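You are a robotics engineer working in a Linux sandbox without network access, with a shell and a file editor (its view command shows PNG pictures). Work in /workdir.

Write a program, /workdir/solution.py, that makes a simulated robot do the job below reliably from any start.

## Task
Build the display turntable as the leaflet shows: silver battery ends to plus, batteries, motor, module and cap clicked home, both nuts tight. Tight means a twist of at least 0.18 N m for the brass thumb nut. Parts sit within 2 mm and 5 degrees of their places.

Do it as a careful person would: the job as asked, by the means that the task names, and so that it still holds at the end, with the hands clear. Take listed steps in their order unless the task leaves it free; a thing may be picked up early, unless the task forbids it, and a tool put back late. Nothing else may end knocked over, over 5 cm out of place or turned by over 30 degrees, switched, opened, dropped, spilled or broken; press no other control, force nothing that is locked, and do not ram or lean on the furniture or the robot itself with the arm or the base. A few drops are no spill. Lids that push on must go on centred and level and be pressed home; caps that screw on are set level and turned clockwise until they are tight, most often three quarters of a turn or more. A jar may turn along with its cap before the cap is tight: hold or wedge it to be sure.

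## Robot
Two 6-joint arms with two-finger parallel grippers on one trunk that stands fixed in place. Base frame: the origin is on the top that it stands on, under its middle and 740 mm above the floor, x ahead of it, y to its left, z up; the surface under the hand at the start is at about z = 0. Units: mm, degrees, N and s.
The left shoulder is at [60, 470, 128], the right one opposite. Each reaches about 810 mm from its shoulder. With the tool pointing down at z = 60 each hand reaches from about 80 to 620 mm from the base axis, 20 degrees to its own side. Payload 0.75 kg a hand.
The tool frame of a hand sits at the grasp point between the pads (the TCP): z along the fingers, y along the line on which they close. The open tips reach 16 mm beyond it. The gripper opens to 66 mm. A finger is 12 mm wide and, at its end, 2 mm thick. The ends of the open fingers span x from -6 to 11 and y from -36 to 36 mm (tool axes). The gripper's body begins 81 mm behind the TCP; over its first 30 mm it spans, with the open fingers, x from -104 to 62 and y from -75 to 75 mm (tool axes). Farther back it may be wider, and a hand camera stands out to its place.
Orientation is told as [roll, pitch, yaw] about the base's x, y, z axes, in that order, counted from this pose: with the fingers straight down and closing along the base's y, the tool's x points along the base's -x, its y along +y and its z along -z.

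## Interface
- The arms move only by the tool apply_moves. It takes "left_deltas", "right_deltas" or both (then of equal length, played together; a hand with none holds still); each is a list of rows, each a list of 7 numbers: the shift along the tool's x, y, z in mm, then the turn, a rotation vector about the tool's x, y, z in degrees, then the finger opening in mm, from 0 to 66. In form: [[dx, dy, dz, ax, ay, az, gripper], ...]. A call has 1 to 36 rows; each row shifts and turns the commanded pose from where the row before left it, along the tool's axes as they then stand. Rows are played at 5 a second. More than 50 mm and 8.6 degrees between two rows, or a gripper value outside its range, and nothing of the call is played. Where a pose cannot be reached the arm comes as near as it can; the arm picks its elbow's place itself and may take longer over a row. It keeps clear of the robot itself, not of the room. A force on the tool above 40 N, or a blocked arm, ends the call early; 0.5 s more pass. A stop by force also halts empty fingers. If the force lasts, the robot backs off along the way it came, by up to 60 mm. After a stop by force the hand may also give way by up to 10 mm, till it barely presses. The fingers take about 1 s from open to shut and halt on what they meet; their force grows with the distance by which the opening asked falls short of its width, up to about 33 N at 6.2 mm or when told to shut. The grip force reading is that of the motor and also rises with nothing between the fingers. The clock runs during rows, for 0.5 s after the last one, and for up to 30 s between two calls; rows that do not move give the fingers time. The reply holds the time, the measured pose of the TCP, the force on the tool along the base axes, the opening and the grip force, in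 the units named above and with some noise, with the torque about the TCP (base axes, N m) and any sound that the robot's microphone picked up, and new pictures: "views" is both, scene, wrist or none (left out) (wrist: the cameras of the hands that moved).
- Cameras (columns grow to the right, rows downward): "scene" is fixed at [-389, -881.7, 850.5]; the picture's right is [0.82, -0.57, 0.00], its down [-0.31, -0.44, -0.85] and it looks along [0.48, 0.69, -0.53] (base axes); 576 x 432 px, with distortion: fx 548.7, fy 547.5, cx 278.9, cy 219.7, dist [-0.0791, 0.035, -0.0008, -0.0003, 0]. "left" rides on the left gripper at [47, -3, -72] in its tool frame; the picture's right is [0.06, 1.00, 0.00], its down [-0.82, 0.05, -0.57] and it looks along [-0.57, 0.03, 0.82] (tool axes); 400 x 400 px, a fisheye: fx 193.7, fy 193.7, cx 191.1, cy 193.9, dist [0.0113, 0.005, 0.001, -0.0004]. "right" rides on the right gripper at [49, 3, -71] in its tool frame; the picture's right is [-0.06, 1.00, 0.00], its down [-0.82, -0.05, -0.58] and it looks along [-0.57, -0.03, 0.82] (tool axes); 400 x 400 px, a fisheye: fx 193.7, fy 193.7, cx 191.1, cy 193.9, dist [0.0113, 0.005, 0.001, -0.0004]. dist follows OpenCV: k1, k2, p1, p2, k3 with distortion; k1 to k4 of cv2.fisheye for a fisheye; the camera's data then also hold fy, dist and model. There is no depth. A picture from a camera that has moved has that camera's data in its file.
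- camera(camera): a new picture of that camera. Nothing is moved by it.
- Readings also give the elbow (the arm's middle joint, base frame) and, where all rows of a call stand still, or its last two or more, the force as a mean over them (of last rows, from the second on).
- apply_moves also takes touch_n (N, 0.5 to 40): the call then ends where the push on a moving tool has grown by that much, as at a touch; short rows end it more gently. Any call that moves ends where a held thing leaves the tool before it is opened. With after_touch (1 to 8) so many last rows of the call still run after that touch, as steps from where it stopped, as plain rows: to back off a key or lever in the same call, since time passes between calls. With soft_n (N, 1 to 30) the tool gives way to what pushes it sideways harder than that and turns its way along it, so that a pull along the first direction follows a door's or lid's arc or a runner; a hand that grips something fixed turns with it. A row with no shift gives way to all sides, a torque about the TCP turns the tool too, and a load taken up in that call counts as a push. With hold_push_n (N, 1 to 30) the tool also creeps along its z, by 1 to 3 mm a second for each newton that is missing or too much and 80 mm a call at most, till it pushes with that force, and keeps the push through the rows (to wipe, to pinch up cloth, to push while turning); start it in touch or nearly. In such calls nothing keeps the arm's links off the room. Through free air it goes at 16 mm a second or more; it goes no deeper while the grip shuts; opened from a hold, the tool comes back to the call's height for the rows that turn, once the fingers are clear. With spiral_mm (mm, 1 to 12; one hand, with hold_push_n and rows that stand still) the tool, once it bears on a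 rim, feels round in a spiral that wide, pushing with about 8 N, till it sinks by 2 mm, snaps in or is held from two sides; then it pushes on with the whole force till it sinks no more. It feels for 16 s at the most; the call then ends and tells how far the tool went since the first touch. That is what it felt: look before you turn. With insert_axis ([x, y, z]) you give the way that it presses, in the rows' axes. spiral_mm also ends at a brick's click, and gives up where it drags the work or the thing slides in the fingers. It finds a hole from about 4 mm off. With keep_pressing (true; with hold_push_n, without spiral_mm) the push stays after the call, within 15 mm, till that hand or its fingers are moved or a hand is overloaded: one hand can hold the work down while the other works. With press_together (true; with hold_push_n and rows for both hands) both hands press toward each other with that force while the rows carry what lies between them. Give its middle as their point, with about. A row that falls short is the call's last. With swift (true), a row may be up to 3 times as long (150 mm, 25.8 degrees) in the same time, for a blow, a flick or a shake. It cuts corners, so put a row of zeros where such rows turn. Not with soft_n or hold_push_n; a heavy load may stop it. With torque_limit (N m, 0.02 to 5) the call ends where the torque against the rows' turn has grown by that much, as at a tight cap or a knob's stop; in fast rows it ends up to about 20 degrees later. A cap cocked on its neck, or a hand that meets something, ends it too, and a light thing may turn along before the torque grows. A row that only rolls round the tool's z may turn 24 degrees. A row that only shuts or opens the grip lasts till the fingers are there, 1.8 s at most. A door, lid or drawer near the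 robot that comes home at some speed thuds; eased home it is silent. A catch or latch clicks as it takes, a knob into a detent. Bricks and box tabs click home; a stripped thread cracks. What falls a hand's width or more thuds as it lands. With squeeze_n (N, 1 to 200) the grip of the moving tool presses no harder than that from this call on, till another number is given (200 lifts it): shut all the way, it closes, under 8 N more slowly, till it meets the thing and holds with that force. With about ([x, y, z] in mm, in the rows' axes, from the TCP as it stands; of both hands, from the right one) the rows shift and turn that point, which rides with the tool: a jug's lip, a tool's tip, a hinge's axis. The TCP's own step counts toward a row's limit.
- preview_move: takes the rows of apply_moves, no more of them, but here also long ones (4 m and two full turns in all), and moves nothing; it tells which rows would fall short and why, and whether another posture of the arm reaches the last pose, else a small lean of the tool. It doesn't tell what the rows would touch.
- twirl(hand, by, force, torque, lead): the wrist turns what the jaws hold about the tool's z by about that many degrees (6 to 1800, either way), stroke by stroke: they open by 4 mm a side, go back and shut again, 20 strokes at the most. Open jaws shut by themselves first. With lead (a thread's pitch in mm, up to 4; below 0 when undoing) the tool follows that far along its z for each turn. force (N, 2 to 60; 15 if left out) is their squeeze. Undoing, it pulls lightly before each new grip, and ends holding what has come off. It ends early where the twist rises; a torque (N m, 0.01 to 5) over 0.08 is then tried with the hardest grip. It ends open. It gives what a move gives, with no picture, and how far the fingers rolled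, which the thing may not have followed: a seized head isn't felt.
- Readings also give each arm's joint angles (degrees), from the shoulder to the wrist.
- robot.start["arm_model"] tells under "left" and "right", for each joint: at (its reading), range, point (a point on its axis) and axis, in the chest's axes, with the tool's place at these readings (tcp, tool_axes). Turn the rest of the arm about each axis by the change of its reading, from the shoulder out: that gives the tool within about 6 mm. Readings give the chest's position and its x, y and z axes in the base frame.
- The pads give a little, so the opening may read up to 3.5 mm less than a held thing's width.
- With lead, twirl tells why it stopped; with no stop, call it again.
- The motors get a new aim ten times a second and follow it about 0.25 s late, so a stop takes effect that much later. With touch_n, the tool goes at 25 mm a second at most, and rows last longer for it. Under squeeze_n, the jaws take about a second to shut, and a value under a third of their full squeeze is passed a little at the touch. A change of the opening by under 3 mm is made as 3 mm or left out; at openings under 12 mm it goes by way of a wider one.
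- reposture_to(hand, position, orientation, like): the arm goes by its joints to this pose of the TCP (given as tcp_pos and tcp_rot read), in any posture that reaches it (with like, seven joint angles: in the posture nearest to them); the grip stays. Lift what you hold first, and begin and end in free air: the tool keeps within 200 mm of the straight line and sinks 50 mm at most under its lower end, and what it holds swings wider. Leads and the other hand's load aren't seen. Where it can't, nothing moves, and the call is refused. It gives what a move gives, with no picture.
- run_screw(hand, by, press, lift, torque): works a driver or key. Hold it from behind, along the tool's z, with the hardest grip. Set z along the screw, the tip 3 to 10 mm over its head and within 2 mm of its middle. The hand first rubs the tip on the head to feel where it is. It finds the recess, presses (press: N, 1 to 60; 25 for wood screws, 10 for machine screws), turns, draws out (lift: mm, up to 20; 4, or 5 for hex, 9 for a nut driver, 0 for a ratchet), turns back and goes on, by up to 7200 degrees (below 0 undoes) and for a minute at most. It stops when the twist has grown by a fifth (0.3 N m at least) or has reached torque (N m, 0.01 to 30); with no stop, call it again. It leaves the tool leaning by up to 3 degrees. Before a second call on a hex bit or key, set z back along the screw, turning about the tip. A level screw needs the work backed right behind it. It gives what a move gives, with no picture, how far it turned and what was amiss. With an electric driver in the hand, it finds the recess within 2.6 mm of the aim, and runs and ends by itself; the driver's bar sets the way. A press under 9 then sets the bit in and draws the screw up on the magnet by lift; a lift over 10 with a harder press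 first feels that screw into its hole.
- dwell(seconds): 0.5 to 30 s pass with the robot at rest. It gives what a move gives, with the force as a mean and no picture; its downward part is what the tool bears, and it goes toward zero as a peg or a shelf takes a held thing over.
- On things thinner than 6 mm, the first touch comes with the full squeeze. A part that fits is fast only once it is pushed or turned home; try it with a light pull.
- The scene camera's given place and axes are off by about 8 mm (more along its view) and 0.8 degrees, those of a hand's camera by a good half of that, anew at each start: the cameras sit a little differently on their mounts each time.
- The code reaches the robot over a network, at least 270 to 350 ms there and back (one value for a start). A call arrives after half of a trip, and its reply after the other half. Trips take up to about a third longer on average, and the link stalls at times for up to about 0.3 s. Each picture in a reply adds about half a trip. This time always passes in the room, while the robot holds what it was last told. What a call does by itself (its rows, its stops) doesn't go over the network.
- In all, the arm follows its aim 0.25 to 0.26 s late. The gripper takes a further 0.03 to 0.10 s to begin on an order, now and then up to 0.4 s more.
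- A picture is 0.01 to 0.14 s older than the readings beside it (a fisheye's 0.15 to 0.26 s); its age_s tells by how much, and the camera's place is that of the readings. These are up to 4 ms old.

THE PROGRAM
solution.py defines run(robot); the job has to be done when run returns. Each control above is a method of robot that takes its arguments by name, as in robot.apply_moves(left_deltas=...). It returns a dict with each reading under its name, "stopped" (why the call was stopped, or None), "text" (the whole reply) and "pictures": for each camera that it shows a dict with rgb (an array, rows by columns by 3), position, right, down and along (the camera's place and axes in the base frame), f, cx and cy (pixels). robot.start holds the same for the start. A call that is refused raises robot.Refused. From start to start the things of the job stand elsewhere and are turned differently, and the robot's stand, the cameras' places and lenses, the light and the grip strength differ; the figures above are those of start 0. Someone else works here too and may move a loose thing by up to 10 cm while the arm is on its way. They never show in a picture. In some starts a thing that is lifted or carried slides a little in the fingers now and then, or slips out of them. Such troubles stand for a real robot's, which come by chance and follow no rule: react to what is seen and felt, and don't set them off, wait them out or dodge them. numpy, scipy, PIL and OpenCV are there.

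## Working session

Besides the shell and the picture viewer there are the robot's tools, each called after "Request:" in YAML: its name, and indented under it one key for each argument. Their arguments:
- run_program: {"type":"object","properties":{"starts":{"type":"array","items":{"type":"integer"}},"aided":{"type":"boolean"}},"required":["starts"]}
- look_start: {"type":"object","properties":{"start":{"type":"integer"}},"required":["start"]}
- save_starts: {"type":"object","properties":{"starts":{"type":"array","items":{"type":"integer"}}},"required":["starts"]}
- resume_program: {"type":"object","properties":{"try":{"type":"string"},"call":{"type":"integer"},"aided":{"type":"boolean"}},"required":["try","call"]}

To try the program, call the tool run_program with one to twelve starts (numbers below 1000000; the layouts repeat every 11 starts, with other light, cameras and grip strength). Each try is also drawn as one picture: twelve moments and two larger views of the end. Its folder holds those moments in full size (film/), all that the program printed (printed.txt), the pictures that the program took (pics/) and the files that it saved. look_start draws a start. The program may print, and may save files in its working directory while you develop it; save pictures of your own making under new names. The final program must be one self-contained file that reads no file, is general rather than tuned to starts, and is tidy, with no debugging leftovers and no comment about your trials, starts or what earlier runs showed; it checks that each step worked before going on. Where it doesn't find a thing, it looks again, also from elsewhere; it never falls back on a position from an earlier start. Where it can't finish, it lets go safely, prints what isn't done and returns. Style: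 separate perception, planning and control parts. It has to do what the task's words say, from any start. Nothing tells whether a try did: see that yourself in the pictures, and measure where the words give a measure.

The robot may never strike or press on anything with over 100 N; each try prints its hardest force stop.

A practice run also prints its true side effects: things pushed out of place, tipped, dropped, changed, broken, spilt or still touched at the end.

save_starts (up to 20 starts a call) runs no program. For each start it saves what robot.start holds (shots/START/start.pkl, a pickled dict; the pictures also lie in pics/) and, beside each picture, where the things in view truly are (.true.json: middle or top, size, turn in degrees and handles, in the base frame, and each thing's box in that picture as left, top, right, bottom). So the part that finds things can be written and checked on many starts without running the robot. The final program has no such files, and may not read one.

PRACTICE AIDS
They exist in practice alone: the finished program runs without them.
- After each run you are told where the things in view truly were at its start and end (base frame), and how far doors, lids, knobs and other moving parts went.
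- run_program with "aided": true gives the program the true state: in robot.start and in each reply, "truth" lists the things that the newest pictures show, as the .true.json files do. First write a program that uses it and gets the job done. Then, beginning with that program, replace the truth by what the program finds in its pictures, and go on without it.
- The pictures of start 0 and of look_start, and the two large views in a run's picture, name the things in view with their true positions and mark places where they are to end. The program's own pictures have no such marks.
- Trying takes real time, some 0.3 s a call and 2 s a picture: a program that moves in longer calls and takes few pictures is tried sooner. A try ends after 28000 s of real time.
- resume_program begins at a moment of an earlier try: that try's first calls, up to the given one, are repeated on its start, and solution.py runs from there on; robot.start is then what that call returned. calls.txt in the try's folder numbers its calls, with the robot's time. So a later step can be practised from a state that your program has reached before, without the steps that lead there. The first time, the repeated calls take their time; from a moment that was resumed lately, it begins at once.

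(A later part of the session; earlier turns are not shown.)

```bash
cd /workdir; cat src/35_finding.py
```

```text
# Large parts first, since they explain what would pass for small ones; look-alikes together.
SEARCH_ORDER = [(PLATTER,), (RED,), (BLUE,), (PLATE,), (WHITE,), (BATTERY,), (MODULE,),
                (YELLOW, NUT, MOTOR), (CAP, BALL)]
CLOSE_RANGE = 115.0


@dataclass
class Blob:
    """A patch of paint in a picture."""
    picture: Picture
    point: np.ndarray
    strength: float

    def at_height(self, height):
        eye = self.picture.eye
        return eye + (self.point - eye) * (height - eye[2]) / (self.point[2] - eye[2])

    def shows_any(self, things):
        """Whether the line of sight to the blob meets one of these things."""
        line = self.at_height(np.arange(-4.0, self.picture.eye[2], 2)[:, None])
        return any(shape.distance(carry(inverse(frame), line)).min() < 3 for shape, frame in things)


def find_blobs(picture, kind, height=16.0, least=0.25):
    """Patches of the paint and the size that a kind of part has."""
    above = picture.eye[2] - height
    scale = max(above / 170, kind.patch / 9)
    points, pixels = picture.plan(picture.eye, [2.6 * above] * 2, height, scale)
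    paint = picture.paint(kind.paint, pixels) * picture.shows(pixels)
    radius = kind.patch / scale
    inner = cv2.GaussianBlur(np.float32(paint), (0, 0), 0.5 * radius)
    around = [cv2.warpAffine(inner, np.c_[np.eye(2), 1.8 * radius * way[:2]], inner.shape[::-1])
              for way in circle(8)]
    strength = inner - np.max([a + b for a, b in zip(around[:4], around[4:])], 0) / 2
    peaks = (inner == cv2.dilate(inner, np.ones((2 * int(radius) + 1,) * 2))) & (strength > least)
    return [Blob(picture, point, float(value)) for point, value in zip(points[peaks], strength[peaks])]


def likeness(kind, frame, picture, paints=None):
    """How well the picture shows a kind's paints where they would be: up to 1."""
    eye = carry(inverse(frame), picture.eye)
    value, from_below = 1.0, eye[2] < kind.height
    squash = (0.6, 0.6, 0.5) if kind in (CAP, NUT) and angle_between(eye, Z) > 55 else 1  # its side shows
    for paint in paints or kind.spots:
        pixels = picture.project(carry(frame, np.multiply(kind.spots[paint], squash)))[None]
        shown = picture.shows(pixels)
        shares = np.maximum(picture.paint(paint, pixels), 0.5 * picture.glare(pixels) * (paint == "yellow"))
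        share = shares[shown].mean() if shown.any() else 0.25
        value *= max(0.4 + 0.6 * min(share / 0.65, 1), 0.8 * from_below)
    return value


def doubt(kind, across, along, tilt, yaw):
    """The spread for a fit of a kind of part; turns that do not show get none."""
    return (across, across, along, 0.01 if kind in (BATTERY, BALL) else tilt,
            0.01 if kind is BALL else tilt, 0.01 if kind.symmetry == 24 else yaw)


def unrolled(kind, rotation):
    """A battery's roll about its own axis means nothing, so its y is taken to be level."""
    axis = rotation[:, 0]
    return turn(Z * heading(axis)) @ turn(Y * (angle_between(axis, Z) - 90)) if kind is BATTERY else rotation


def rest_poses(workplace, kind, blob):
    """Poses in which a part may stand if that blob is its patch, each with how unsure it is.

    A part stands upright, or leans on the mat's edge.
    """
    patch = kind.patch_middle
    yaws = [0] if kind.is_round else range(0, 360, 24)

    def resting(rotation, floor):
        rotation = unrolled(kind, rotation)
        lowest = (kind.shape.skin @ rotation[2]).min() if rotation[2, 2] < 0.9999 else 0
        return pose(rotation, blob.at_height(floor - lowest + rotation[2] @ patch) - rotation @ patch)

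    local = carry(inverse(workplace.mat), blob.point)[:2]
    beyond = abs(local) - BOARD_SIZE / 2
    floors = [floor for floor, sign in ((BOARD_TOP, 1), (0.0, -1)) if sign * beyond.max() < 14]
    poses = [(resting(turn(Z * yaw), floor), doubt(kind, 4, 1.5, 0.3, 12))
             for floor in floors for yaw in yaws]
    for axis in (0, 1):
        if -10 < beyond[axis] < kind.radius + 10 and beyond[1 - axis] < kind.radius and kind is not BALL:
            hinge = np.cross(Z, workplace.mat[:3, axis] * np.sign(local[axis]))
            steepest = min(np.arcsin(min(BOARD_TOP / (0.85 * kind.radius), 1)) / RAD, 52)
            for tilt in np.arange(steepest, 0.4 * steepest, -13):
                poses += [(resting(turn(hinge * tilt) @ turn(Z * yaw), 0.0), doubt(kind, 4, 2, 7, 12))
                          for yaw in yaws]
    return poses


def search_reaches(kind, point, picture):
    """How far in pixels each round of a fit looks for the edges of a part that is about at that point."""
    pixel = length(point - picture.eye) / picture.focal[0]
    return np.clip(np.array([4, 3, 2, 1.4, 1, 0.8]) * np.clip(kind.patch / 12 / pixel, 0.4, 1.6), 0.8, 7)


def footing(workplace, kind, frame, is_level):
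    """How well the ground would bear a part at that pose: up to 1."""
    touch = ramp(abs(workplace.from_ground(carry(frame, kind.shape.skin)).min()), 9, 3.5)
    return touch * (0.6 + 0.4 * ramp(abs(workplace.from_ground(frame[None, :3, 3])[0]), 6, 3) if is_level else 0.93)


def recognise(workplace, kind, blob, pictures):
    """The part of that kind whose pose best explains a blob."""
    poses = rest_poses(workplace, kind, blob)
    looks = [likeness(kind, guess, blob.picture) for guess, _ in poses]
    parts = []
    for (guess, spread), look in zip(poses, looks):
        if look > max(looks) - 0.25 or kind.is_round:
            fit = fit_shape(kind.shape, guess, pictures, spread, search_reaches(kind, blob.point, blob.picture))
            score = fit.score * max(likeness(kind, fit.pose, picture) for picture in pictures)
            score *= ramp(blob.strength, -0.1, 0.55) * footing(workplace, kind, fit.pose, tilt_of(guess) < 1)
            parts.append(Part(kind, fit.pose, score))
    return max(parts, key=lambda part: part.score)


def sight(workplace, kind, pictures, known, spot):
    """Parts of one kind that pictures seem to show, apart from the known things."""
    blobs = [blob for picture in pictures for blob in find_blobs(picture, kind)
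             if workplace.could_lie_at(blob.point)
             and (spot is None or length((blob.point - spot)[:2]) < CLOSE_RANGE)]
    blobs.sort(key=lambda blob: -blob.strength / length(blob.point - blob.picture.eye))
    tried, parts = [], []
    for blob in blobs:
        again = sum(length(blob.point - point) < kind.patch + 6 for point in tried)
        if again < 2 and len(tried) < (20 if kind is BALL else 10) and not blob.shows_any(known):
            tried.append(blob.point)
            parts.append(recognise(workplace, kind, blob, [blob.picture] if spot is None else pictures))
    return [part for part in parts if part.score > 0.35]


def take_stock(workplace, pictures, kinds, spot=None):
    """The loose parts of these kinds that pictures show.

    Pictures that one arm took of one spot are used together; else each is judged by itself.
    """
    found, unjudged = [], list(SEARCH_ORDER)
    for group in SEARCH_ORDER:
        unjudged.remove(group)
        if set(group) & set(kinds):
            later = [kind for other in unjudged if set(other) & set(kinds) for kind in other]
            others = [part for part in workplace.loose if part.kind not in (*group, *later)]
            known = workplace.assembly() + workplace.furniture() + [
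                (part.kind.shape, part.pose) for part in others + found]
            parts = [part for kind in group if workplace.needed(kind)
                     for part in sight(workplace, kind, pictures, known, spot)]
            for part in sorted(parts, key=lambda part: -part.score):
                if not any(part.overlaps(other) for other in found if other.kind in group):
                    found.append(part)
    return found


def unexplained_patches(workplace, kind, pictures):
    """Points clear of known things at which two pictures show a kind's paint, with those pictures.

    The plainest come first.
    """
    alike = [(part.kind.shape, part.pose) for part in workplace.loose + workplace.built
             if part.kind.paint == kind.paint and part.score > 0.45]
    blobs = [blob for picture in pictures for height in (16.0, 60.0) if picture.eye[2] > height + 60
             for blob in find_blobs(picture, kind, height, 0.13 if kind is MOTOR else 0.25)
             if not blob.shows_any(alike)]
    lines = [blob.at_height(np.arange(0.0, 125)[:, None]) for blob in blobs]
    patches = []
    for (a, line), (b, other) in itertools.combinations(zip(blobs, lines), 2):
        apart = np.linalg.norm(line - other, axis=1)
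        point = (line + other)[apart.argmin()] / 2
        if (apart.min() < 3 + 0.3 * kind.patch and workplace.could_lie_at(point)
                and angle_between(point - a.picture.eye, point - b.picture.eye) > 12
                and workplace.room(point[None])[0] > 0):
            farthest = max(length(point - blob.picture.eye) for blob in (a, b))
            patches.append((a.strength * b.strength / farthest, point, [a.picture, b.picture]))
    chosen = []
    for _, point, views in sorted(patches, key=lambda patch: -patch[0]):
        if all(length(point - other) > kind.patch + 6 for other, _ in chosen):
            chosen.append((point, views))
    return chosen


def attitudes(kind):
    """Rotations in which a fallen part may lie, evenly spread. Only small parts turn over."""
    step = np.clip(400 / kind.radius, 9, 22.5)
    for tilt in np.arange(0, 1 if kind is BALL else 181 if kind.radius < 20 else 37, step):
        for way in np.linspace(0, 360, max(round(360 / step * np.sin(tilt * RAD)), 1), endpoint=False):
            for yaw in [0] if kind.is_round else range(0, 360, 24):
                yield unrolled(kind, turn(Z * way) @ turn(Y * tilt) @ turn(Z * yaw))


def stray_poses(workplace, kind, point):
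    """Poses of a fallen part whose paint shows at that point: just there, or on the ground under it."""
    for rotation in attitudes(kind):
        shows_whole = kind is not MOTOR and rotation[2, 2] < 0.5
        frame = pose(rotation, point - rotation @ (kind.height / 2 * Z if shows_whole else kind.patch_middle))
        yield frame
        drop = carry(frame, kind.shape.skin)[:, 2].min() - workplace.floor(point)
        if 3 < abs(drop) < 15:
            yield moved(frame, -drop * Z)


def rest_likelihood(workplace, kind, frame):
    """Up to 1; less if a part would be sunk into something, or is small and would topple."""
    skin = carry(frame, kind.shape.skin)
    distance = workplace.distance(skin)
    feet = skin[distance < distance.min() + 2] - skin.mean(0)
    overhang = (feet @ circle(16).T).min(0).max() * (kind.radius < 20)
    return ramp(np.mean(distance < -2.5), 0.3, 0.05) * (1 - 0.15 * ramp(overhang, 0, 3))


def find_strays(workplace, kind, pictures, spot=None):
    """A list with a part that has fallen over or onto something, or an empty one. This search is slow."""
    patches = [(point, views) for point, views in unexplained_patches(workplace, kind, pictures)
               if spot is None or length((point - spot)[:2]) < CLOSE_RANGE]
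    parts, spread = [], doubt(kind, 5, 5, 9, 12)
    if spot is not None and all(length(point - spot) > 15 for point, _ in patches[:3]):
        patches.insert(0, (spot, pictures))
    for point, views in patches[:3]:
        reaches = search_reaches(kind, point, views[0])

        def judged(guess, reaches):
            fit = fit_shape(kind.shape, guess, views, spread, reaches, workplace.assembly())
            looks = np.mean([likeness(kind, fit.pose, view) for view in views]) * ramp(fit.points, 20, 50)
            return Part(kind, fit.pose, fit.score * looks * rest_likelihood(workplace, kind, fit.pose))

        rough = [judged(guess, reaches[:3:2]) for guess in stray_poses(workplace, kind, point)]
        parts += [judged(part.pose, reaches) for part in sorted(rough, key=lambda part: -part.score)[:12]]
    log("  strays", [(p.position.round().tolist(), round(tilt_of(p.pose)), round(p.score, 2)) for p in sorted(parts, key=lambda part: -part.score)[:3]])
    rivals = [other for other in workplace.loose if other in workplace.candidates(other.kind)]
    least = 0.22 if spot is None else 0.35  # what is seen from afar gets a closer look
    parts = [part for part in parts if part.score > max(
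        (other.score + 0.06 for other in rivals if other.overlaps(part) and other.score > 0.34), default=least)]
    return sorted(parts, key=lambda part: part.score)[-1:]


def track(part, picture, between_fingers=False):
    """Brings a part's pose up to date; tells whether the picture shows it about where it was.

    Between the fingers it may be too dark or hidden for that, and a faint sign of it will do.
    """
    fit = fit_shape(part.kind.shape, part.pose, [picture], doubt(part.kind, 2.5, 0.4, 0.6, 5))
    score = fit.score * (0.8 if part.has_tumbled else likeness(part.kind, fit.pose, picture, [part.kind.paint]))
    log("  track", gap(part.pose, fit.pose), fit.score, score, fit.points)
    found = score > 0.28 and length(gap(part.pose, fit.pose)[:3]) < 4
    if found:
        part.pose = fit.pose
    return found or (between_fingers and (fit.score > 0.2 or fit.points < 25))


def shows_hole(part, picture):
    """Whether a picture shows a hole in the middle of a part's underside."""
    place = fit_shape(part.kind.shape, part.pose, [picture], (2, 2, 2, 4, 1, 0.01)).pose
    inner, outer = (picture.grey(carry(place, points)) for points in (disc(3.6), 7 * circle(24)))
    log("  hole", inner.min(), np.percentile(outer, (10, 30, 50)))
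    return inner.min() < 0.6 * np.percentile(outer, 30)


def right_way_round(part, pictures):
    """Of the poses in which the body of a nut or module would look alike, the one whose hub or knob shows."""
    kind, middle = part.kind, shift(0, 0, part.kind.waist)
    fits = [fit_shape(kind.shape, part.pose @ middle @ pose(turn(180 * axis)) @ inverse(middle), pictures,
                      doubt(kind, 2, 2, 2, 2), (2, 1.4, 1, 0.8))
            for axis in ((0 * X, X) if kind is NUT else (0 * X, X, Y, Z))]

    def plainness(fit):
        if kind is NUT:
            return fit.score * fit.points ** 0.55
        knob = carry(fit.pose, kind.spots["pale"] + ring(3.5, -1))
        return sum(picture.paint("pale", picture.project(knob)[None]).mean() for picture in pictures)

    best = max(fits, key=plainness)
    log("  ends", np.array([plainness(fit) for fit in fits]))
    return part.pose if best is fits[0] else best.pose


def glitter(point, picture):
    """How well a picture shows the bright and dark flecks of a steel ball at that point: up to 1."""
    return ramp(np.log(picture.grey(point + disc(3.2)) + 8).std(), 0.05, 0.13)


def squared_up(kind, held):
    """A part's pose in the hand once the closing jaws have brought it into line."""
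    closing = held[1, :3]
    rotation = held[:3, :3] @ turn_between(kind.face(closing), closing)
    middle = carry(inverse(held), Fingers.PAD) * Z
    return pose(rotation, carry(held, middle) * (X + Z) - rotation @ middle)


def fit_in_hand(kind, held, pictures, spread, starts, reaches=(2.5, 2, 1.4, 1, 0.8)):
    """The best fit of a part between the jaws, from these shifts (x, z) of a pose in the hand."""
    views, pads = [picture.from_hand() for picture in pictures], shift(*Fingers.PAD)
    return max((fit_shape(kind.marks or kind.shape, held, views, spread, reaches,
                          start=shift(x, 0, z) @ held, pivot=pads) for x, z in starts),
               key=lambda fit: fit.score)


def find_grasp(kind, expected, pictures):
    """How a part sits between the jaws that have just closed on it."""
    swing = 0.1 if kind.marks else 1
    return fit_in_hand(kind, expected, pictures, (1, 0.3, 0.5, swing / 2, swing, swing),
                       [(0, 0), (2, 0), (-2, 0)]).pose


def find_slide(kind, held, pictures):
    """The new pose of a part that has slid along the fingers or swung between them, or None."""
    if kind is BALL:  # it mirrors whatever is near, and its seat is wide
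        return None
    firm = fit_in_hand(kind, held, pictures, (0.05, 0.05, 0.05, 0.05, 0.05, 0.05), [(0, 0)], (0.8,))
    slid = fit_in_hand(kind, held, pictures, (0.3, 0.2, 4, 0.1, 0.1 if kind.marks else 8, 0.3),
                       [(0, z) for z in (0, 2.5, 5, 7.5, -3)])
    way = gap(held, slid.pose)
    log("  inhand", way, firm.score, slid.score)
    clearly = slid.score > max(firm.score + 0.14, 0.4) and (length(way[:3]) > 1.5 or length(way[3:]) > 4)
    return slid.pose if clearly else None


def refit_chassis(workplace, pictures, hiders=()):
    """The fit of the chassis to newer pictures, from where it was."""
    shape, place = workplace.landmark()
    hiders = [*(thing for thing in workplace.assembly() if thing[0] is not shape), *hiders]
    fit = fit_shape(shape, place, pictures, (2, 2, 0.3, 0.1, 0.1, 1 if shape is not PLATTER.shape else 0.1),
                    hiders=hiders)
    log("  chassis", gap(place, fit.pose), fit.score, fit.points)
    fit.pose = levelled(fit.pose @ inverse(place) @ workplace.chassis)
    return fit


def find_post(post, place, picture, hiders):
    """The level step by which a picture shows a post to be off its place; zero if it does not show it."""
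    fit = max((fit_shape(post, place, [picture], (2, 2, 0.1, 0.01, 0.01, 0.01), (2.5, 2, 1.4, 1, 0.8), hiders,
                         start=moved(place, step)) for step in (0 * X, *(1.5 * circle(4)))),
              key=lambda fit: fit.score)
    log("  post", (fit.pose - place)[:3, 3], fit.score, fit.points)
    return (fit.pose - place)[:3, 3] * (X + Y) * (fit.score > 0.33 and fit.points > 24)


def find_in_seat(workplace, kind, seat, pictures, play):
    """The six-vector by which a part is off its seat, or None if the pictures do not show it there.

    `play` is how far over the seat it may stand.
    """
    place = workplace.chassis @ seat
    fit = max((fit_shape(kind.shape, moved(place, up * Z), pictures, doubt(kind, 2, 2, 3, 4),
                         hiders=workplace.assembly()) for up in np.arange(0, play + 1, 3)),
              key=lambda fit: fit.score)
    if kind is BALL:
        score = 0.5 * min(glitter(carry(place, kind.patch_middle), picture) for picture in pictures)
    else:
        score = fit.score * max(likeness(kind, fit.pose, picture) for picture in pictures)
    log("  seated", gap(place, fit.pose), fit.score, score / max(fit.score, 1e-3), fit.points)
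    return gap(place, fit.pose) if score > 0.25 else None


def square_turn(square, frame, pictures):
    """How a square is turned on a round part that is at that pose."""
    fits = [fit_shape(square, frame @ spin(yaw), pictures, (1, 1, 1, 0.3, 0.3, 10), (2, 1.4, 1, 0.8))
            for yaw in range(0, 90, 15)]
    log("  square", [(round(f.score, 2), round(heading(f.pose[:3, 0]) % 90, 1)) for f in fits])
    return spin(heading((inverse(frame) @ max(fits, key=lambda fit: fit.score).pose)[:3, 0]))
```

```bash
cd /workdir; cat src/70_builder.py
```

```text
class Handler:
    """Picks parts up, brings them to places and lets them go."""

    # Where to try, from the aim, when a part does not go on; how to turn one with a square hole.
    PECKS = [shift(*step) for step in (0 * X, 0 * X, *(1.5 * circle(6)[[0, 3, 1, 4, 2, 5]]))]
    TWISTS = [spin(angle) for angle in (0, 0, 13, -13, 26, -26, 39, -39)]
    NUDGING, PUSHING = 11.0, 33.0  # N
    MOUTH = 6.3  # mm over its seat: a part that is lower than this is not just standing on a rim

    def __init__(self, crew, scout):
        self.crew, self.scout = crew, scout
        self.origin = None  # where the last part was picked up

    @property
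    def workplace(self):
        return self.crew.workplace

    def pick(self, arm, part, grip):
        kind, workplace = part.kind, self.workplace
        workplace.mishaps.append(part.pose @ grip)
        hover = within_reach(workplace, arm, moved(part.pose @ grip, 45 * way_out(part, grip)))
        opening = widest_opening(workplace, hover, kind.span(grip), (30, 20, 14, 9), part)
        if not track(part, self.crew.travel(arm, hover, opening, look=True)):
            raise Trouble(f"the {kind.name} has moved")
        self._straddle(arm, part, grip)
        opening = arm.opening
        arm.set_opening(0)
        pictures = [arm.look()]
        log("  closed", arm.width, arm.force)
        if not -3.5 < arm.width - kind.span(grip) < 1.5:
            arm.set_opening(opening)
            raise Trouble(f"the fingers missed the {kind.name}")
        workplace.forget(part)
        arm.load, arm.held, self.origin = kind, squared_up(kind, inverse(arm.hand) @ part.pose), part.pose
        pictures.append(arm.rise(30, look=True))
        arm.check_hold()
        arm.held = find_grasp(kind, arm.held, pictures)
        workplace.mishaps.pop()

    def _straddle(self, arm, part, grip):
        """Brings the open fingers down on both sides of a part, stopping short of the ground."""
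        for _ in range(3):
            goal, way = part.pose @ grip, way_out(part, grip)
            opening = widest_opening(self.workplace, goal, part.kind.span(grip), (16, 12, 9), part)
            short = np.clip(1 - self.workplace.from_ground(carry(goal, Fingers(opening).surface())).min(), 0, 2.5)
            arm.go(moved(goal, 22 * way), opening, stride=14)
            arm.approach(goal, PAD, 15, short, way)
            is_there = track(part, arm.look(), between_fingers=True)
            miss = (arm.miss(part.pose @ grip, PAD) + short * way) @ arm.hand[:3, :3]
            log("  miss", miss, arm.force)
            if is_there and (abs(miss) < (1.8, 3.5, 2.5)).all():
                return
            arm.rise(22, way=way)
            if not is_there:
                raise Trouble(f"the {part.kind.name} has moved")
        raise Trouble(f"the fingers do not get down to the {part.kind.name}")

    @staticmethod
    def has_slid(arm, picture):
        """Looks at the load, and once more if it seems to have slid; notes how it sits now."""
        arm.check_hold()
        if find_slide(arm.load, arm.held, [picture]) is None:
            return False
        held = find_slide(arm.load, arm.held, [picture, arm.rise(15, look=True)])
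        if held is not None:
            log("  SLID", gap(arm.held, held))
            arm.held = held
        return held is not None

    def bring(self, arm, targets, height):
        """Takes the load to some height over one of these poses; returns that one, and a picture."""
        for _ in range(3):
            hands = [target @ inverse(arm.held) for target in targets]
            goal = easiest(self.workplace, arm, hands, arm.span + 4, slack=2.0)[1]
            if goal is None:
                raise Trouble(f"the {arm.load.name} cannot be put there as it is held")
            target = goal @ arm.held
            picture = self.crew.travel(arm, within_reach(self.workplace, arm, moved(goal, height * Z)), look=True)
            if not self.has_slid(arm, picture):
                break
        return target, picture

    def put_down(self, arm, targets):
        """Sets the load down on the bench at one of these poses."""
        target, _ = self.bring(arm, targets, 26)
        arm.approach(target @ inverse(arm.held), arm.held[:3, 3], 18, 4)
        self.let_down(arm)

    def let_down(self, arm):
        """Lowers the load where it is till something bears it, and lets it go."""
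        skin = carry(arm.hand @ arm.held, arm.load.shape.skin)
        drop = (skin[:, 2] - self.workplace.floor(skin)).min()
        arm.heard = ""
        arm.descend(moved(arm.hand, -drop * Z), arm.held[:3, 3], -6, steering=0, stride=2)
        part = Part(arm.load, arm.hand @ arm.held)
        self.release(arm)
        self.workplace.note([part])

    def release(self, arm):
        opening = widest_opening(self.workplace, arm.hand, arm.span, (16, 12, 9, 6))
        arm.load = None
        arm.relax()
        arm.set_opening(opening)
        arm.rise(30)

    def insert(self, arm, seat, standing_off=0.0):
        """Puts the load into its seat on the chassis, or on it if it stands off by so much."""
        kind, workplace = arm.load, self.workplace
        hover = kind.guide + kind.overhang + 24
        for peck in self.TWISTS if kind is PLATTER else self.PECKS:
            target, picture = self.bring(arm, turns_of(workplace.chassis @ seat @ peck, kind.symmetry), hover)
            tried = inverse(workplace.chassis) @ target
            self.scout.sight_seat(arm, seat, picture)
            target, is_in = workplace.chassis @ tried, False
            with suppress(Stopped):
                is_in = self._line_up(arm, target, hover - 8) and self._enter(arm, target, standing_off)
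            if is_in or arm.has_lost_load():
                return self.release(arm)
            arm.rise(max(hover - (arm.hand @ arm.held - target)[2, 3], 2))
        raise Misfit(f"the {kind.name} does not go into its place")

    @staticmethod
    def _line_up(arm, target, height):
        """Brings the load down to just over what it goes on; tells whether it is in line there."""
        goal, point, guide = target @ inverse(arm.held), arm.held[:3, 3], arm.load.guide
        for _ in range(3):
            arm.approach(goal, point, height, guide + 1.5)
            log("  at", -arm.miss(goal, point))
            if length(arm.miss(goal, point)[:2]) < 1.1:
                return True
            arm.rise(height - guide + 3)
        return False

    def _enter(self, arm, target, standing_off):
        """Lets the load down, and pushes it if it has to click; tells whether it went on."""
        kind, goal, point = arm.load, target @ inverse(arm.held), arm.held[:3, 3]
        height = arm.descend(goal, point, -3.5 if kind.clicks else standing_off - 3, steering=0, stride=2)
        log("  down", height, arm.heard)
        if arm.has_lost_load():
            return False
        if not kind.clicks:
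            return height < max(standing_off + 0.9, 4.5)
        with suppress(Stopped):
            if height < kind.guide + 1 and arm.push(goal, point, self.NUDGING, self.MOUTH) <= self.MOUTH:
                arm.push(goal, point, self.PUSHING)
        return "snap" in arm.heard or -arm.miss(goal, point)[2] < 1.5

    def press_home(self, arm, kind, seat):
        """Presses a part that stands in its seat with the shut fingertips; tells whether it is home."""
        crown = self.workplace.chassis @ seat @ shift(*kind.crown)
        hands = [turned @ spin(90) @ pitch(lean) @ pose(POINTING_DOWN) @ shift(*-Fingers.TIP)
                 for turned in turns_of(crown, 2 if kind.length else 24) for lean in LEANS[:5]]
        goal = easiest(self.workplace, arm, hands, 0, slack=2.0)[1]
        if goal is None:
            raise Trouble(f"the {kind.name} cannot be pressed")
        self.crew.travel(arm, within_reach(self.workplace, arm, moved(goal, (kind.guide + 24) * Z)), 0)
        with suppress(Stopped):
            arm.approach(goal, Fingers.TIP, kind.guide + 16, -3)
            arm.push(goal, Fingers.TIP, self.PUSHING)
        height = -arm.miss(goal, Fingers.TIP)[2]
        arm.relax()
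        arm.rise(25)
        return "snap" in arm.heard or height < 1.5


class NutDriver:
    """Turns a thumb nut down its stud with the wrist, and tight."""

    STROKE = 300.0       # degrees
    SINKS = 0.8          # mm a stroke
    START = 6.0          # mm over the plate, where the thread takes the nut
    TIGHT = 0.31         # N m as read; a third of it is the wrist's own friction
    AMPLE = 0.36
    GRIP = np.array([0.0, 0.0, Fingers.TIP_Z + NUT.tips + 1])  # the nut's underside, from the tool

    def __init__(self, crew, scout, seat):
        self.crew, self.scout, self.seat = crew, scout, seat
        self.arm = crew.nearest(self.foot)

    @property
    def foot(self):
        return carry(self.crew.workplace.chassis, self.seat[:3, 3])

    def drive(self):
        self.run_down(np.clip(self.height(), 0.3, self.START))
        twist = self.tighten()
        if self.height() > 2.5 or twist < self.TIGHT:
            raise Trouble("the nut is not tight")
        return True

    def height(self):
        """How far the nut stands over the plate."""
        error = self.scout.seat_error(self.arm, NUT, self.seat, play=self.START)
        if error is None:
            raise Trouble("the nut is not to be seen on its stud")
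        return error[2]

    def hand_at(self, height, roll):
        return aimed(self.arm, self.foot + height * Z, self.GRIP, roll)

    def come_down(self, height, roll):
        arm, goal = self.arm, self.hand_at(height, roll)
        hover = within_reach(self.crew.workplace, arm, moved(goal, 26 * Z))
        self.crew.travel(arm, hover, NUT.width + 16)
        arm.approach(goal, self.GRIP, 16, 1)

    def grip(self, height):
        arm = self.arm
        for leeway in (1.2, 1.2, 1.5, 2, 2.5, 2.5):
            goal = self.hand_at(height, roll_of(arm, arm.hand))
            if length(arm.miss(goal, self.GRIP)) > leeway:
                arm.align(goal, self.GRIP, onward=0 * Z)
        log("  grip", -arm.miss(goal, self.GRIP))
        arm.set_opening(0)
        if not -3.5 < arm.width - NUT.width < 1.5:
            self.let_go()
            raise Trouble("the fingers missed the nut")
        arm.bear_down(arm.hand, self.GRIP, 3)

    def let_go(self):
        self.arm.relax(NUT.width + 16)

    def run_down(self, height):
        """Turns the nut till it meets resistance."""
        arm = self.arm
        self.come_down(height, self.STROKE / 2)
        for _ in range(12):
            self.grip(height)
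            try:
                arm.roll(self.STROKE, rate=23 if height > 2 else 12, torque_limit=0.08)
            except Stopped:
                log("  snug", height, carry(arm.hand, self.GRIP) - self.foot, arm.joints[5], arm.torque[2], arm.width)
                self.let_go()
                return arm.rise(20)
            log("  stroke", height, carry(arm.hand, self.GRIP) - self.foot, arm.joints[5], arm.torque[2], arm.width)
            self.let_go()
            height = max(height - self.SINKS, 0.3)
            arm.roll(-self.STROKE)
        arm.rise(20)
        raise Trouble("the nut does not run down its thread")

    def tighten(self):
        """Short twists, since the hand rolls off a nut that no longer turns; returns the hardest."""
        arm, hardest = self.arm, 0.0
        self.come_down(0.3, 30)
        for _ in range(4):
            self.grip(0.3)
            for _ in range(3):
                arm.roll(5, rate=3, still=0)
                log("  twist", arm.torque[2], (arm.aim - arm.joints) @ arm.chain.clockwise, carry(arm.hand, self.GRIP) - self.foot, arm.width)
                hardest = max(hardest, arm.torque[2])
            self.let_go()
            if hardest > self.AMPLE:
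                break
        arm.rise(20)
        return hardest


class Builder:
    """Works through the leaflet, step by step."""

    def __init__(self, robot):
        self.crew = Crew(robot)
        self.scout = Scout(self.crew)
        self.handler = Handler(self.crew, self.scout)
        self.steps = list(LEAFLET)

    @property
    def workplace(self):
        return self.crew.workplace

    def build(self):
        self.scout.get_bearings()
        self.scout.survey()
        while self.steps:
            self.install(*self.steps[0])
            self.steps.pop(0)

    def install(self, kind, seat):
        if kind is PLATTER:
            seat = seat @ self.persist(self.scout.shaft_turn, 3)
        seat = self.persist(lambda: self.deliver(kind, seat), 12)
        if kind is NUT:
            self.persist(NutDriver(self.crew, self.scout, seat).drive, 3)
        self.workplace.add_built(Part(kind, self.workplace.chassis @ seat))

    def persist(self, action, attempts):
        """Repeats an action till it returns a result."""
        last = None
        for _ in range(attempts):
            try:
                result = action()
                if result is not None:
                    return result
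            except Trouble as trouble:
                print(f"Trying again: {trouble}.")
                log("TROUBLE", trouble)
                last = trouble
                self.empty_hands()
                if isinstance(trouble, Misfit):
                    self.scout.find_chassis_again()
        raise last or Trouble("a part does not get nearer to its seat")

    def deliver(self, kind, seat):
        """Takes a part toward its seat; once it is there, returns the pose it has on the chassis."""
        arm, part = self.choose(kind, seat)
        part = self.scout.inspect(arm, part)
        targets = turns_of(self.workplace.chassis @ seat, kind.symmetry)
        way = plan_delivery(self.workplace, arm, self.crew.arms, part, targets)
        log("PLAN", kind.name, arm.side, way.cost, way.grip is not None and (angle_between(way.grip[:3, 2], -Z) // 1, kind.span(way.grip)), way.stopovers and (way.stopovers[0][:3, 3], tilt_of(way.stopovers[0])))
        if way.grip is None:
            raise Trouble(f"no way to grip the {kind.name} is free")
        self.handler.pick(arm, part, way.grip)
        if way.stopovers:
            return self.handler.put_down(arm, way.stopovers)
        play = NutDriver.START if kind is NUT else 0.0
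        self.handler.insert(arm, seat, play)
        return self.confirm(arm, kind, seat, play)

    def confirm(self, arm, kind, seat, play):
        """Looks whether a part is in its seat, and presses it home if it has not clicked.

        Returns its pose on the chassis.
        """
        has_clicked = kind.clicks and "snap" in arm.heard
        is_home = has_clicked or not kind.clicks
        for _ in range(3):
            with suppress(Trouble):
                error = self.scout.seat_error(arm, kind, seat, play)
                if error is not None and not is_home:
                    is_home = self.handler.press_home(arm, kind, seat)
                elif error is not None and (kind.clicks or kind.tolerates(error)):
                    return seat @ levelled(nudge(error)) if kind.is_large else seat
        log("NOT SEATED?")
        if has_clicked:
            print(f"The {kind.name} has clicked, though the pictures do not confirm that it is in its seat.")
            return seat
        self.scout.look_around(kind, carry(self.workplace.chassis, seat[:3, 3]))
        raise Trouble(f"the {kind.name} has not stayed in its seat")

    def choose(self, kind, seat):
        """The arm and the part that suit a step best."""
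        for _ in range(2):
            if not self.workplace.candidates(kind):
                self.scout.hunt(kind)
        pairs = [(arm, part) for part in self.workplace.candidates(kind) for arm in self.crew.arms]
        if not pairs:
            raise Trouble(f"no {kind.name} is to be seen")
        targets = turns_of(self.workplace.chassis @ seat, kind.symmetry)

        def cost(pair):
            arm, part = pair
            direct = plan_carry(self.workplace, arm, part, targets, 2 * RELAY_COST).cost
            return min(direct, RELAY_COST + 1 + length(part.position - arm.chain.shoulder) / 200)

        return min(pairs, key=cost)

    def empty_hands(self):
        """After a trouble: puts down a part that is still held, and looks where a lost one fell."""
        for arm in self.crew.arms:
            spots = free_spots(self.workplace, Part(arm.load, arm.hand), [arm])[:3] if arm.load else []
            for targets in [*(turns_of(spot, 24) for spot in spots), [self.handler.origin]]:
                if arm.load and not arm.has_lost_load():
                    with suppress(Trouble):
                        self.handler.put_down(arm, targets)
            if arm.has_lost_load():
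                kind, below = arm.load, (arm.hand @ arm.held)[:3, 3] * (X + Y)
                log("LOST", arm.load.name, arm.hand[:3, 3], carry(inverse(self.workplace.chassis), below))
                arm.load = None
                self.scout.look_around(kind, below + BOARD_TOP * Z)
            elif arm.load:
                self.handler.let_down(arm)

    def withdraw(self):
        with suppress(Trouble):
            self.empty_hands()
        for arm in self.crew.arms:
            with suppress(Trouble):
                self.crew.park(arm)


def run(robot):
    builder = Builder(robot)
    try:
        builder.build()
    except (Trouble, robot.Refused) as trouble:
        print(f"Stopped: {trouble}.")
        print("Not done:", ", ".join(kind.name for kind, _ in builder.steps))
    if builder.workplace:
        builder.withdraw()
```

```bash
cd /workdir; cat src/60_crew.py src/25_workplace.py
```

```text
class Crew:
    """Both arms in the workplace: one works while the other keeps out of its way."""

    def __init__(self, robot):
        self.arms = [Arm(robot, side) for side in ("left", "right")]
        self.workplace = None

    def nearest(self, point):
        return min(self.arms, key=lambda arm: length(point - arm.chain.shoulder))

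    def get_clear(self, arm, opening):
        """Lifts a hand till it is in free air, with its fingers as they are and at that opening."""
        widest = max(opening, arm.width)
        heights = np.arange(0, 121, 15)
        height = next((up for up in heights if loaded_clearance(
            self.workplace, arm, moved(arm.hand, up * Z), widest) > (4 if arm.knows_aim else 15)), heights[-1])
        if height:
            arm.rise(height)
        if not arm.knows_aim:
            arm.reposture(arm.aim)

    def move(self, arm, goal, opening=None, look=False):
        opening = arm.opening if opening is None else opening
        self.get_clear(arm, opening)
        return arm.follow(plan_travel(self.workplace, arm, goal, opening), opening, look)

    def park(self, arm):
        if length((arm.hand - rest_pose(arm))[:3, 3]) > 50:
            self.move(arm, rest_pose(arm))

    def travel(self, arm, goal, opening=None, look=False):
        for other in self.arms:
            if other is not arm:
                self.park(other)
        return self.move(arm, goal, opening, look)

    def view(self, arm, point, offset, roll, lean=(0, 0, 0)):
        """A list with a picture of a point, or an empty one if the arm cannot get there."""
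        hand = viewpoint(self.workplace, arm, point, np.array(offset, float), roll, np.array(lean, float))
        try:
            return [] if hand is None else [self.travel(arm, hand, 66, look=True)]
        except Trouble as trouble:
            log("  no view", trouble)
            return []

    def close_views(self, arm, point, distance):
        """Pictures of a point from two sides, with the hand about so far from it."""
        roll = np.clip(roll_of(arm, arm.hand), -90, 90)
        offsets = [(30, 0, distance), (0, 0, distance - 15)] if distance > 100 else [(0, 0, distance), (10, 0, distance - 15)]
        pictures = self.view(arm, point, offsets[0], roll)
        for side in (-np.copysign(1, roll), np.copysign(1, roll)):
            if len(pictures) < 2:
                pictures += self.view(arm, point, offsets[1], roll + 85 * side)
        if not pictures:
            raise Trouble(f"the {arm.side} arm gets no view of {point.round()}")
        return pictures


class Scout:
    """Takes the cameras round the workplace and keeps the knowledge of it up to date."""

    # Views of the chassis that tell most about an arm: roll, distance and lean.
    CALIBRATION_VIEWS = [(0, 150, (0, 0, 0)), (70, 140, (0, 0, 0)), (140, 140, (0, 0, 0)),
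                         (30, 170, (0, 14, 0)), (0, 130, (20, 0, 0)), (0, 130, (-20, 0, 0)),
                         (-30, 120, (0, -24, 0)), (-70, 140, (0, 0, 0)), (-140, 140, (0, 0, 0))]

    def __init__(self, crew):
        self.crew = crew
        self.staggers = itertools.cycle((0.0, 1.0, -1.0, 0.5))

    @property
    def workplace(self):
        return self.crew.workplace

    def get_bearings(self):
        """Calibrates both arms on the chassis and gives them one frame."""
        left, right = self.crew.arms
        for arm in (left, right):
            self._learn_fingers(arm, arm.picture())
            arm.reposture(arm.solve(rest_pose(arm)))
        for arm in (right, left):
            self._calibrate(arm)
        right.chain.relocate(left.calibration.chassis @ inverse(right.calibration.chassis))

    @staticmethod
    def _learn_fingers(arm, picture):
        fit = find_fingers(picture)
        if fit:
            arm.calibration.add_fingers(picture, fit)
            arm.calibration.solve()

    def _calibrate(self, arm):
        calibration, side = arm.calibration, np.sign(arm.chain.shoulder[1])
        self._learn_fingers(arm, arm.play([], 66, still=3, look=True))
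        for x, y in ((340, 90), (330, 20), (260, 60), (400, 160), (260, 160)):
            hand = aimed(arm, np.array([x, y * side, BOARD_TOP]), (35, 0, 200), 25 * side)
            while arm.chain.stretch(hand) > 0.97:
                hand = moved(hand, -10 * outward(arm, hand[:3, 3]))
            picture = arm.go(hand, look=True)
            fit = search_chassis(picture, chassis_guesses(picture))
            if fit:
                break
        else:
            raise Trouble(f"the {arm.side} hand's camera does not find the chassis")
        calibration.add_chassis(picture, fit)
        calibration.solve()
        for roll, distance, lean in self.CALIBRATION_VIEWS:
            self.crew.workplace = Workplace(calibration.chassis)
            for picture in self.crew.view(arm, carry(calibration.chassis, DECK * Z), (35, 0, distance), roll, lean):
                if not calibration.finger_views:
                    self._learn_fingers(arm, picture)
                    picture.locate(calibration)
                fit = (search_chassis(picture, [calibration.chassis])
                       or search_chassis(picture, chassis_guesses(picture)))
                if fit:
                    calibration.add_chassis(picture, fit)
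                    calibration.solve()
        log("calibrated", arm.side, calibration.values, len(calibration.chassis_views), len(calibration.finger_views))
        if len(calibration.chassis_views) < 4 or not calibration.finger_views:
            raise Trouble(f"the {arm.side} arm could not be calibrated")
        self.crew.workplace = Workplace(calibration.chassis)
        if arm.side == "right":
            self.crew.park(arm)

    def survey(self):
        """Looks over the whole bench for the parts that are still needed; returns the pictures."""
        stagger = next(self.staggers)
        points, pictures = survey_points(self.workplace, stagger), []
        for arm in self.crew.arms:
            for point, roll in points[::1 if arm.side == "left" else -1]:
                if self.crew.nearest(point) is arm:
                    pictures += self.crew.view(arm, point, (20, 0, 155), roll)
        self.workplace.loose = []
        self.workplace.note(take_stock(self.workplace, pictures, [kind for kind, _ in LEAFLET]))
        log("SURVEY", len(pictures), [(p.kind.name, p.position.round().tolist(), round(p.score, 2)) for p in self.workplace.loose])
        return pictures

    def hunt(self, kind):
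        """Searches the whole bench for a kind of part, however it lies."""
        pictures = self.survey()
        if not self.workplace.candidates(kind):
            self.workplace.note(find_strays(self.workplace, kind, pictures))

    def look_around(self, kind, point):
        """Searches the surroundings of a point for a kind of part, however it lies."""
        arm, pictures = self.crew.nearest(point), []
        for roll in (-110, 0, 110):
            pictures += self.crew.view(arm, point, (-10, 0, 125), roll)
        self.workplace.note(take_stock(self.workplace, pictures, [kind]))
        if sum(part.score > 0.45 for part in self.workplace.candidates(kind)) < self.workplace.needed(kind):
            self.workplace.note(find_strays(self.workplace, kind, pictures, point))

    def inspect(self, arm, part):
        """Takes a close look at a part and its neighbours; returns the part as it is now."""
        workplace, kind, spot = self.workplace, part.kind, part.middle
        pictures = self.crew.close_views(arm, part.position + kind.height * Z, kind.viewing_distance)
        kinds = {other.kind for other in workplace.loose if length(other.middle - spot) < 220}
        found = take_stock(workplace, pictures, kinds, spot)
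        log("  inspect", arm.side, [(p.kind.name, p.position.round(1).tolist(), round(tilt_of(p.pose)), round(p.score, 2)) for p in found])

        def is_it(other):
            return other.kind is kind and length((other.middle - spot)[:2]) < 30

        workplace.forget(part)
        workplace.note([other for other in found if not is_it(other)])
        same = list(filter(is_it, found))
        score = max((other.score for other in same), default=0)
        if score < 0.55 and not (same and kind is BALL):
            same += [stray for stray in find_strays(workplace, kind, pictures, spot)
                     if stray.score > score + 0.06 * (score > 0.47)]
        best = max(same, key=lambda other: other.score, default=None)
        if best:
            workplace.note([best])
        elif not any(other.kind is kind or other.overlaps(part) for other in found) and part.score > 0.45:
            self.look_around(kind, spot)
        if not best or not is_it(best):
            raise Trouble(f"the {kind.name} is not where it was seen")
        if kind is PLATTER:
            best.pose = best.pose @ square_turn(SQUARE_HOLE, best.pose, pictures)
        if kind is NUT or (kind is MODULE and best.has_tumbled):
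            best.pose = right_way_round(best, pictures)
        if kind is CAP:
            self._tell_ends(arm, best, pictures)
        return best

    def _tell_ends(self, arm, part, pictures):
        """Finds out which end of a part is the underside, by looking for its hole."""
        reverse = shift(0, 0, part.kind.height) @ pose(turn(X * 180))
        is_lying = 65 < tilt_of(part.pose) < 115
        away = outward(arm, part.position)
        if part.pose[:3, 2] @ (away if is_lying else -Z) < 0:
            part.pose = part.pose @ reverse
        if is_lying:
            pictures = self.crew.view(arm, part.position, (-25, 0, 35), wrap(heading(part.pose[:3, 2]) - heading(away)))
        if not any(shows_hole(part, picture) for picture in pictures):
            part.pose = part.pose @ reverse

    def check_chassis(self, pictures, hiders=()):
        """Follows small shifts of the chassis; tells whether it may still be about where it was."""
        fit = refit_chassis(self.workplace, pictures, hiders)
        if fit.score > 0.42 and fit.points > 120:
            self.workplace.move_chassis(fit.pose)
        return fit.score > 0.22 or fit.points < 200

    def sight_seat(self, arm, seat, picture):
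        """Brings the chassis's pose up to date from a picture that a loaded hand took over a seat."""
        kind, workplace = arm.load, self.workplace
        hiders = [(kind.shape, picture.hand @ arm.held)]
        if kind is not PLATE and not self.check_chassis([picture], hiders):
            raise Misfit("the chassis is not where it was")
        if kind.post:
            step = find_post(kind.post, workplace.chassis @ seat, picture, hiders)
            workplace.move_chassis(moved(workplace.chassis, step))

    def find_chassis_again(self):
        centre = carry(self.workplace.chassis, DECK * Z)
        for picture in self.crew.view(self.crew.nearest(centre), centre, (35, 0, 190), 0):
            fit = search_chassis(picture, [self.workplace.chassis, *chassis_guesses(picture)])
            if fit:
                self.workplace.move_chassis(levelled(fit.pose))

    def seat_error(self, arm, kind, seat, play=0.0):
        """The six-vector by which a part is off its seat, or None if a close look does not show it there."""
        top = carry(self.workplace.chassis @ seat, kind.height * Z)
        pictures = self.crew.close_views(arm, top, kind.viewing_distance)
        if not kind.is_large:
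            self.check_chassis(pictures, [(kind.shape, self.workplace.chassis @ seat)])
        return find_in_seat(self.workplace, kind, seat, pictures, play)

    def shaft_turn(self):
        """How the square that takes the platter is turned on the chassis."""
        gear = next(part for part in self.workplace.built if part.kind is RED)
        top = carry(gear.pose, 48 * Z)
        pictures = self.crew.close_views(self.crew.nearest(top), top, 32)
        self.check_chassis(pictures)
        square = gear.pose @ square_turn(SQUARE_SHAFT, gear.pose, pictures)
        return spin(heading((inverse(self.workplace.chassis) @ square)[:3, 0]))
MAT = Shape([box(BOARD_SIZE, 0, BOARD_TOP)])
LEAFLET_STAND = Shape([box((100, 440), -60, 330, (50, 0))])
STAND_PLACE = shift(170, 0, 0) @ pitch(31)  # from the mat's middle
WALL = 640.0                                # to the left of the mat's middle
MAST = Shape([rod(90, 0, 600)])
PEDESTAL = Shape([rod(206, 0, 80), rod(70, 80, 150)])
ROBOT_BODY = [(MAST, np.eye(4)), (PEDESTAL, shift(60, 470, 0)), (PEDESTAL, shift(60, -470, 0))]
GROUND_DOUBT = 2.5


@dataclass(eq=False)
class Part:
    kind: Kind
    pose: np.ndarray
    score: float = 1.0

    @property
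    def position(self):
        return self.pose[:3, 3]

    @property
    def middle(self):
        return carry(self.pose, self.kind.patch_middle)

    @property
    def has_tumbled(self):
        return tilt_of(self.pose) > 65

    def overlaps(self, other):
        return length((self.middle - other.middle)[:2]) < max(self.kind.patch, other.kind.patch, 9) + 3


class Workplace:
    """Where everything is, as last seen."""

    def __init__(self, chassis):
        self.chassis = self.mat = chassis
        self.loose, self.built = [], []
        self.mishaps = []  # poses of a hand at which a grip has failed

    def move_chassis(self, chassis):
        for part in self.built:
            part.pose = chassis @ inverse(self.chassis) @ part.pose
        self.chassis = chassis

    def note(self, parts):
        """Takes in new sightings, in place of what was thought to lie there."""
        self.loose = [old for old in self.loose if not any(map(old.overlaps, parts))] + parts

    def add_built(self, part):
        self.built.append(part)
        self.loose = [other for other in self.loose
                      if self.needed(other.kind) and length(other.position - part.position) > 10]

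    def forget(self, part):
        self.loose = [other for other in self.loose if other is not part]

    def needed(self, kind):
        """How many parts of a kind are still to be fitted."""
        return sum(k is kind for k, _ in LEAFLET) - sum(part.kind is kind for part in self.built)

    def candidates(self, kind):
        """The best sightings of a kind, as many as are needed."""
        parts = [part for part in self.loose if part.kind is kind]
        return sorted(parts, key=lambda part: -part.score)[:self.needed(kind)]

    def floor(self, points):
        on_mat = (abs(carry(inverse(self.mat), points)[..., :2]) < BOARD_SIZE / 2).all(-1)
        return BOARD_TOP * on_mat

    def from_wall(self, points):
        return WALL - carry(inverse(self.mat), points)[..., 1]

    def could_lie_at(self, point):
        """Whether a point is on the open bench, off the leaflet and the robot's own feet."""
        x, y, _ = carry(inverse(self.mat), point)
        on_bench = 40 < point[0] and x < 330 and -560 < y < WALL - 15
        on_leaflet = x > 162 and abs(y) < 228
        on_robot = any(shape.distance(carry(inverse(frame), [point * (X + Y)])) < 4 for shape, frame in ROBOT_BODY)
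        return on_bench and not on_leaflet and not on_robot

    def assembly(self):
        return [(CHASSIS, self.chassis)] + [(part.kind.shape, part.pose) for part in self.built]

    def landmark(self):
        """What shows best where the chassis stands: the uppermost large thing of the assembly."""
        return [(shape, frame) for shape, frame in self.assembly() if shape.skin[:, 0].max() > 50][-1]

    def furniture(self):
        return [(LEAFLET_STAND, self.mat @ STAND_PLACE), *ROBOT_BODY]

    def room(self, points, but=None):
        """How far each point is from the nearest thing, up to 40 mm."""
        distance = np.minimum(self.from_wall(points), 40.0)
        loose = [(part.kind.shape, part.pose) for part in self.loose if part is not but]
        for shape, frame in self.assembly() + self.furniture() + loose:
            local = carry(inverse(frame), points)
            near = ((local > shape.skin.min(0) - 40) & (local < shape.skin.max(0) + 40)).all(1)
            if near.any():
                distance[near] = np.minimum(distance[near], shape.distance(local[near]))
        return distance

    def from_ground(self, points):
        local = carry(inverse(self.mat), points)
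        return np.minimum(local[:, 2], MAT.distance(local))

    def distance(self, points, but=None):
        """How far each point is from the nearest thing or the ground."""
        return np.minimum(self.room(points, but), self.from_ground(points + GROUND_DOUBT * Z))
```

```bash
cd /workdir; cat dev/dbg.py; cat dev/t214.py; cat dev/t211.py; grep -n "def \|^class " dev/tools.py; ls runs | tail -20; grep -n "MOTOR = " -A14 src/20_kit.py
```

```text
"""helpers for full runs: R=Run('029_start14'); R.pic(n) -> Picture of call n; R.w(step)"""
from tools import *
import glob,pickle,lib
KINDS={k.name:k for k,_ in LEAFLET}
class U(pickle.Unpickler):
    def persistent_load(s,i): return None if i[0]=='robot' else getattr(lib,i[1]) if i[0]=='class' else KINDS[i[1]]
class Run:
    def __init__(s,run,lo=0,hi=10**9):
        s.dir=glob.glob(f'/workdir/runs/{run}*')[0]; s.log={}; s.notes=[]
        with open(s.dir+'/log.pkl','rb') as f:
            while True:
                try: e=pickle.load(f)
                except (EOFError,pickle.UnpicklingError): break
                if e["name"].startswith("note"): s.notes.append(e)
                elif lo<=e["n"]<=hi and e["reply"]: s.log[e["n"]]=e
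                if e['n']>hi: break
        s.b=s.state(min(int(p.split('_')[-1][:-4]) for p in glob.glob(s.dir+'/state_*.pkl')))
        s.arms={a.side:a for a in s.b.crew.arms}
    def state(s,i): return U(open(f'{s.dir}/state_{i}.pkl','rb')).load()
    def w(s,i): return s.state(i).crew.workplace
    def pic(s,n):
        r=s.log[n]['reply']; side=[k for k in r['pictures'] if k in s.arms][0]; a=s.arms[side]; a._take(r); p=a.picture(); p.side=side; p.n=n; p.truth=r.get('truth'); return p
    def pics(s,lo=0,hi=10**9): return [s.pic(n) for n,e in s.log.items() if lo<=n<=hi and n and e['reply'].get('pictures')]
    def hand(s,n,side): a=s.arms[side]; a._take(s.log[n]['reply']); return a.hand
class Pk(pickle.Pickler):
    def persistent_id(s,o): return ('kind',o.name) if isinstance(o,Kind) else None
def save(o,f): Pk(open(f,'wb')).dump(o)
def load(f): return U(open(f,'rb')).load()
from dbg import *
import lib,time; lib.log=lambda *a:print(*a)
R=Run('041_start68',315,560); w=R.w(3); ps=R.pics(316,560)
for lo,hi in ((321,341),(342,365),(366,390),(391,410),(414,435),(436,460)):
    q=[p for p in ps if lo<=p.n<=hi and p.eye[2]>150]
    w.loose=[]; w.note(take_stock(w,q,[NUT,YELLOW,MOTOR])); t=time.time()
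    print(len(q),[(p.kind.name,p.position.round(),round(p.score,2)) for p in w.loose])
    print([(x.round(),round(w.room(x[None])[0])) for x,_ in unexplained_patches(w,MOTOR,q)][:6])
    print([(p.position.round(),tilt_of(p.pose),p.score) for p in find_strays(w,MOTOR,q)],time.time()-t)
from dbg import *
import sys
def show(run,lo,hi,word,k=6,far=260,test=lambda t:t['centre'][2]<25):
    R=Run(run,lo,hi); out=[]
    for p in R.pics(lo,hi):
        T=[t for t in p.truth if word in t['name'] and test(t)]
        if T:
            t=min(T,key=lambda t:length(p.eye-t['centre'])); c=np.array(t['centre'],float)
            if length(p.eye-c)<far and p.shows(p.project(c+disc(12))[None]).all(): out.append(label(crop(p,c,40,200),f'{run[-2:]} {p.n} {length(p.eye-c):.0f} {t["tilt"]}'))
    out=out[:k]
    while len(out)%6: out.append(out[0]*0)
    return out
if __name__=='__main__':
    sheet(show('041_start78',392,430,'motor',12)+show('041_start68',100,500,'motor',6)+show('041_start72',620,665,'module',6,170)+show('041_start72',705,760,'module',6,170),6)
4:class Fake:
5:    def __init__(s,start): s.start=start
6:def pictures_of(log):
16:def draw(p,items,k=3,crop=True,size=None,pad=25):
25:def sheet(ims,cols,path='/workdir/pics/a.png'):
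29:def label(im,t):
31:def calibrated(run):
56:def crop(p,point,mm,size):
60:def uncache(ps):
64:def ground_view(p,centre,size,height,scale):
66:def finger_mask(p): return p.clear
041_start72
041_start73
041_start74
041_start75
041_start76
041_start77
041_start78
042_start74
043_start79
043_start80
043_start81
043_start82
043_start83
043_start84
043_start85
043_start86
043_start87
043_start88
043_start89
043_start90
153:MOTOR = Kind(
154-    "motor", Shape([rod(24.6, 0, 18), rod(14.2, 18, 25, edges="t")]),
155-    {"yellow": ring(3, 22.5), "steel": ring(10.5, 18)}, 7, 25, 12, 9, crown=(0, 0, 25))
156-WHITE = gear("pale", 47.8, "white gear")
157-YELLOW = gear("yellow", 47.5, "yellow gear")
158-BLUE = gear("blue", 49.35, "blue gear")
159-RED = Kind(
160-    "red gear", Shape([rod(56.6, 0, 3.6, edges="tbo"), *RED_SHAFT], grain=0.5),
161-    {"red": ring(19, 3.6)}, 28, 14, 15, PIN_LENGTH, marks=Shape(RED_SHAFT, spacing=0.6))
162-PLATE = Kind(
163-    "top plate", plate_shape(), {"black": ring(14, 14.5)}, 20, 40, 4.5, 15,
164-    overhang=29, symmetry=1)
165-NUT = Kind(
166-    "nut", Shape([rod(25.5, 4.2, 13), rod(14, 0, 4.2, edges="sb"),
167-                  rod(6.6, 13, 13, edges="t"), rod(6.6, 0, 0, edges="b")]),
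```

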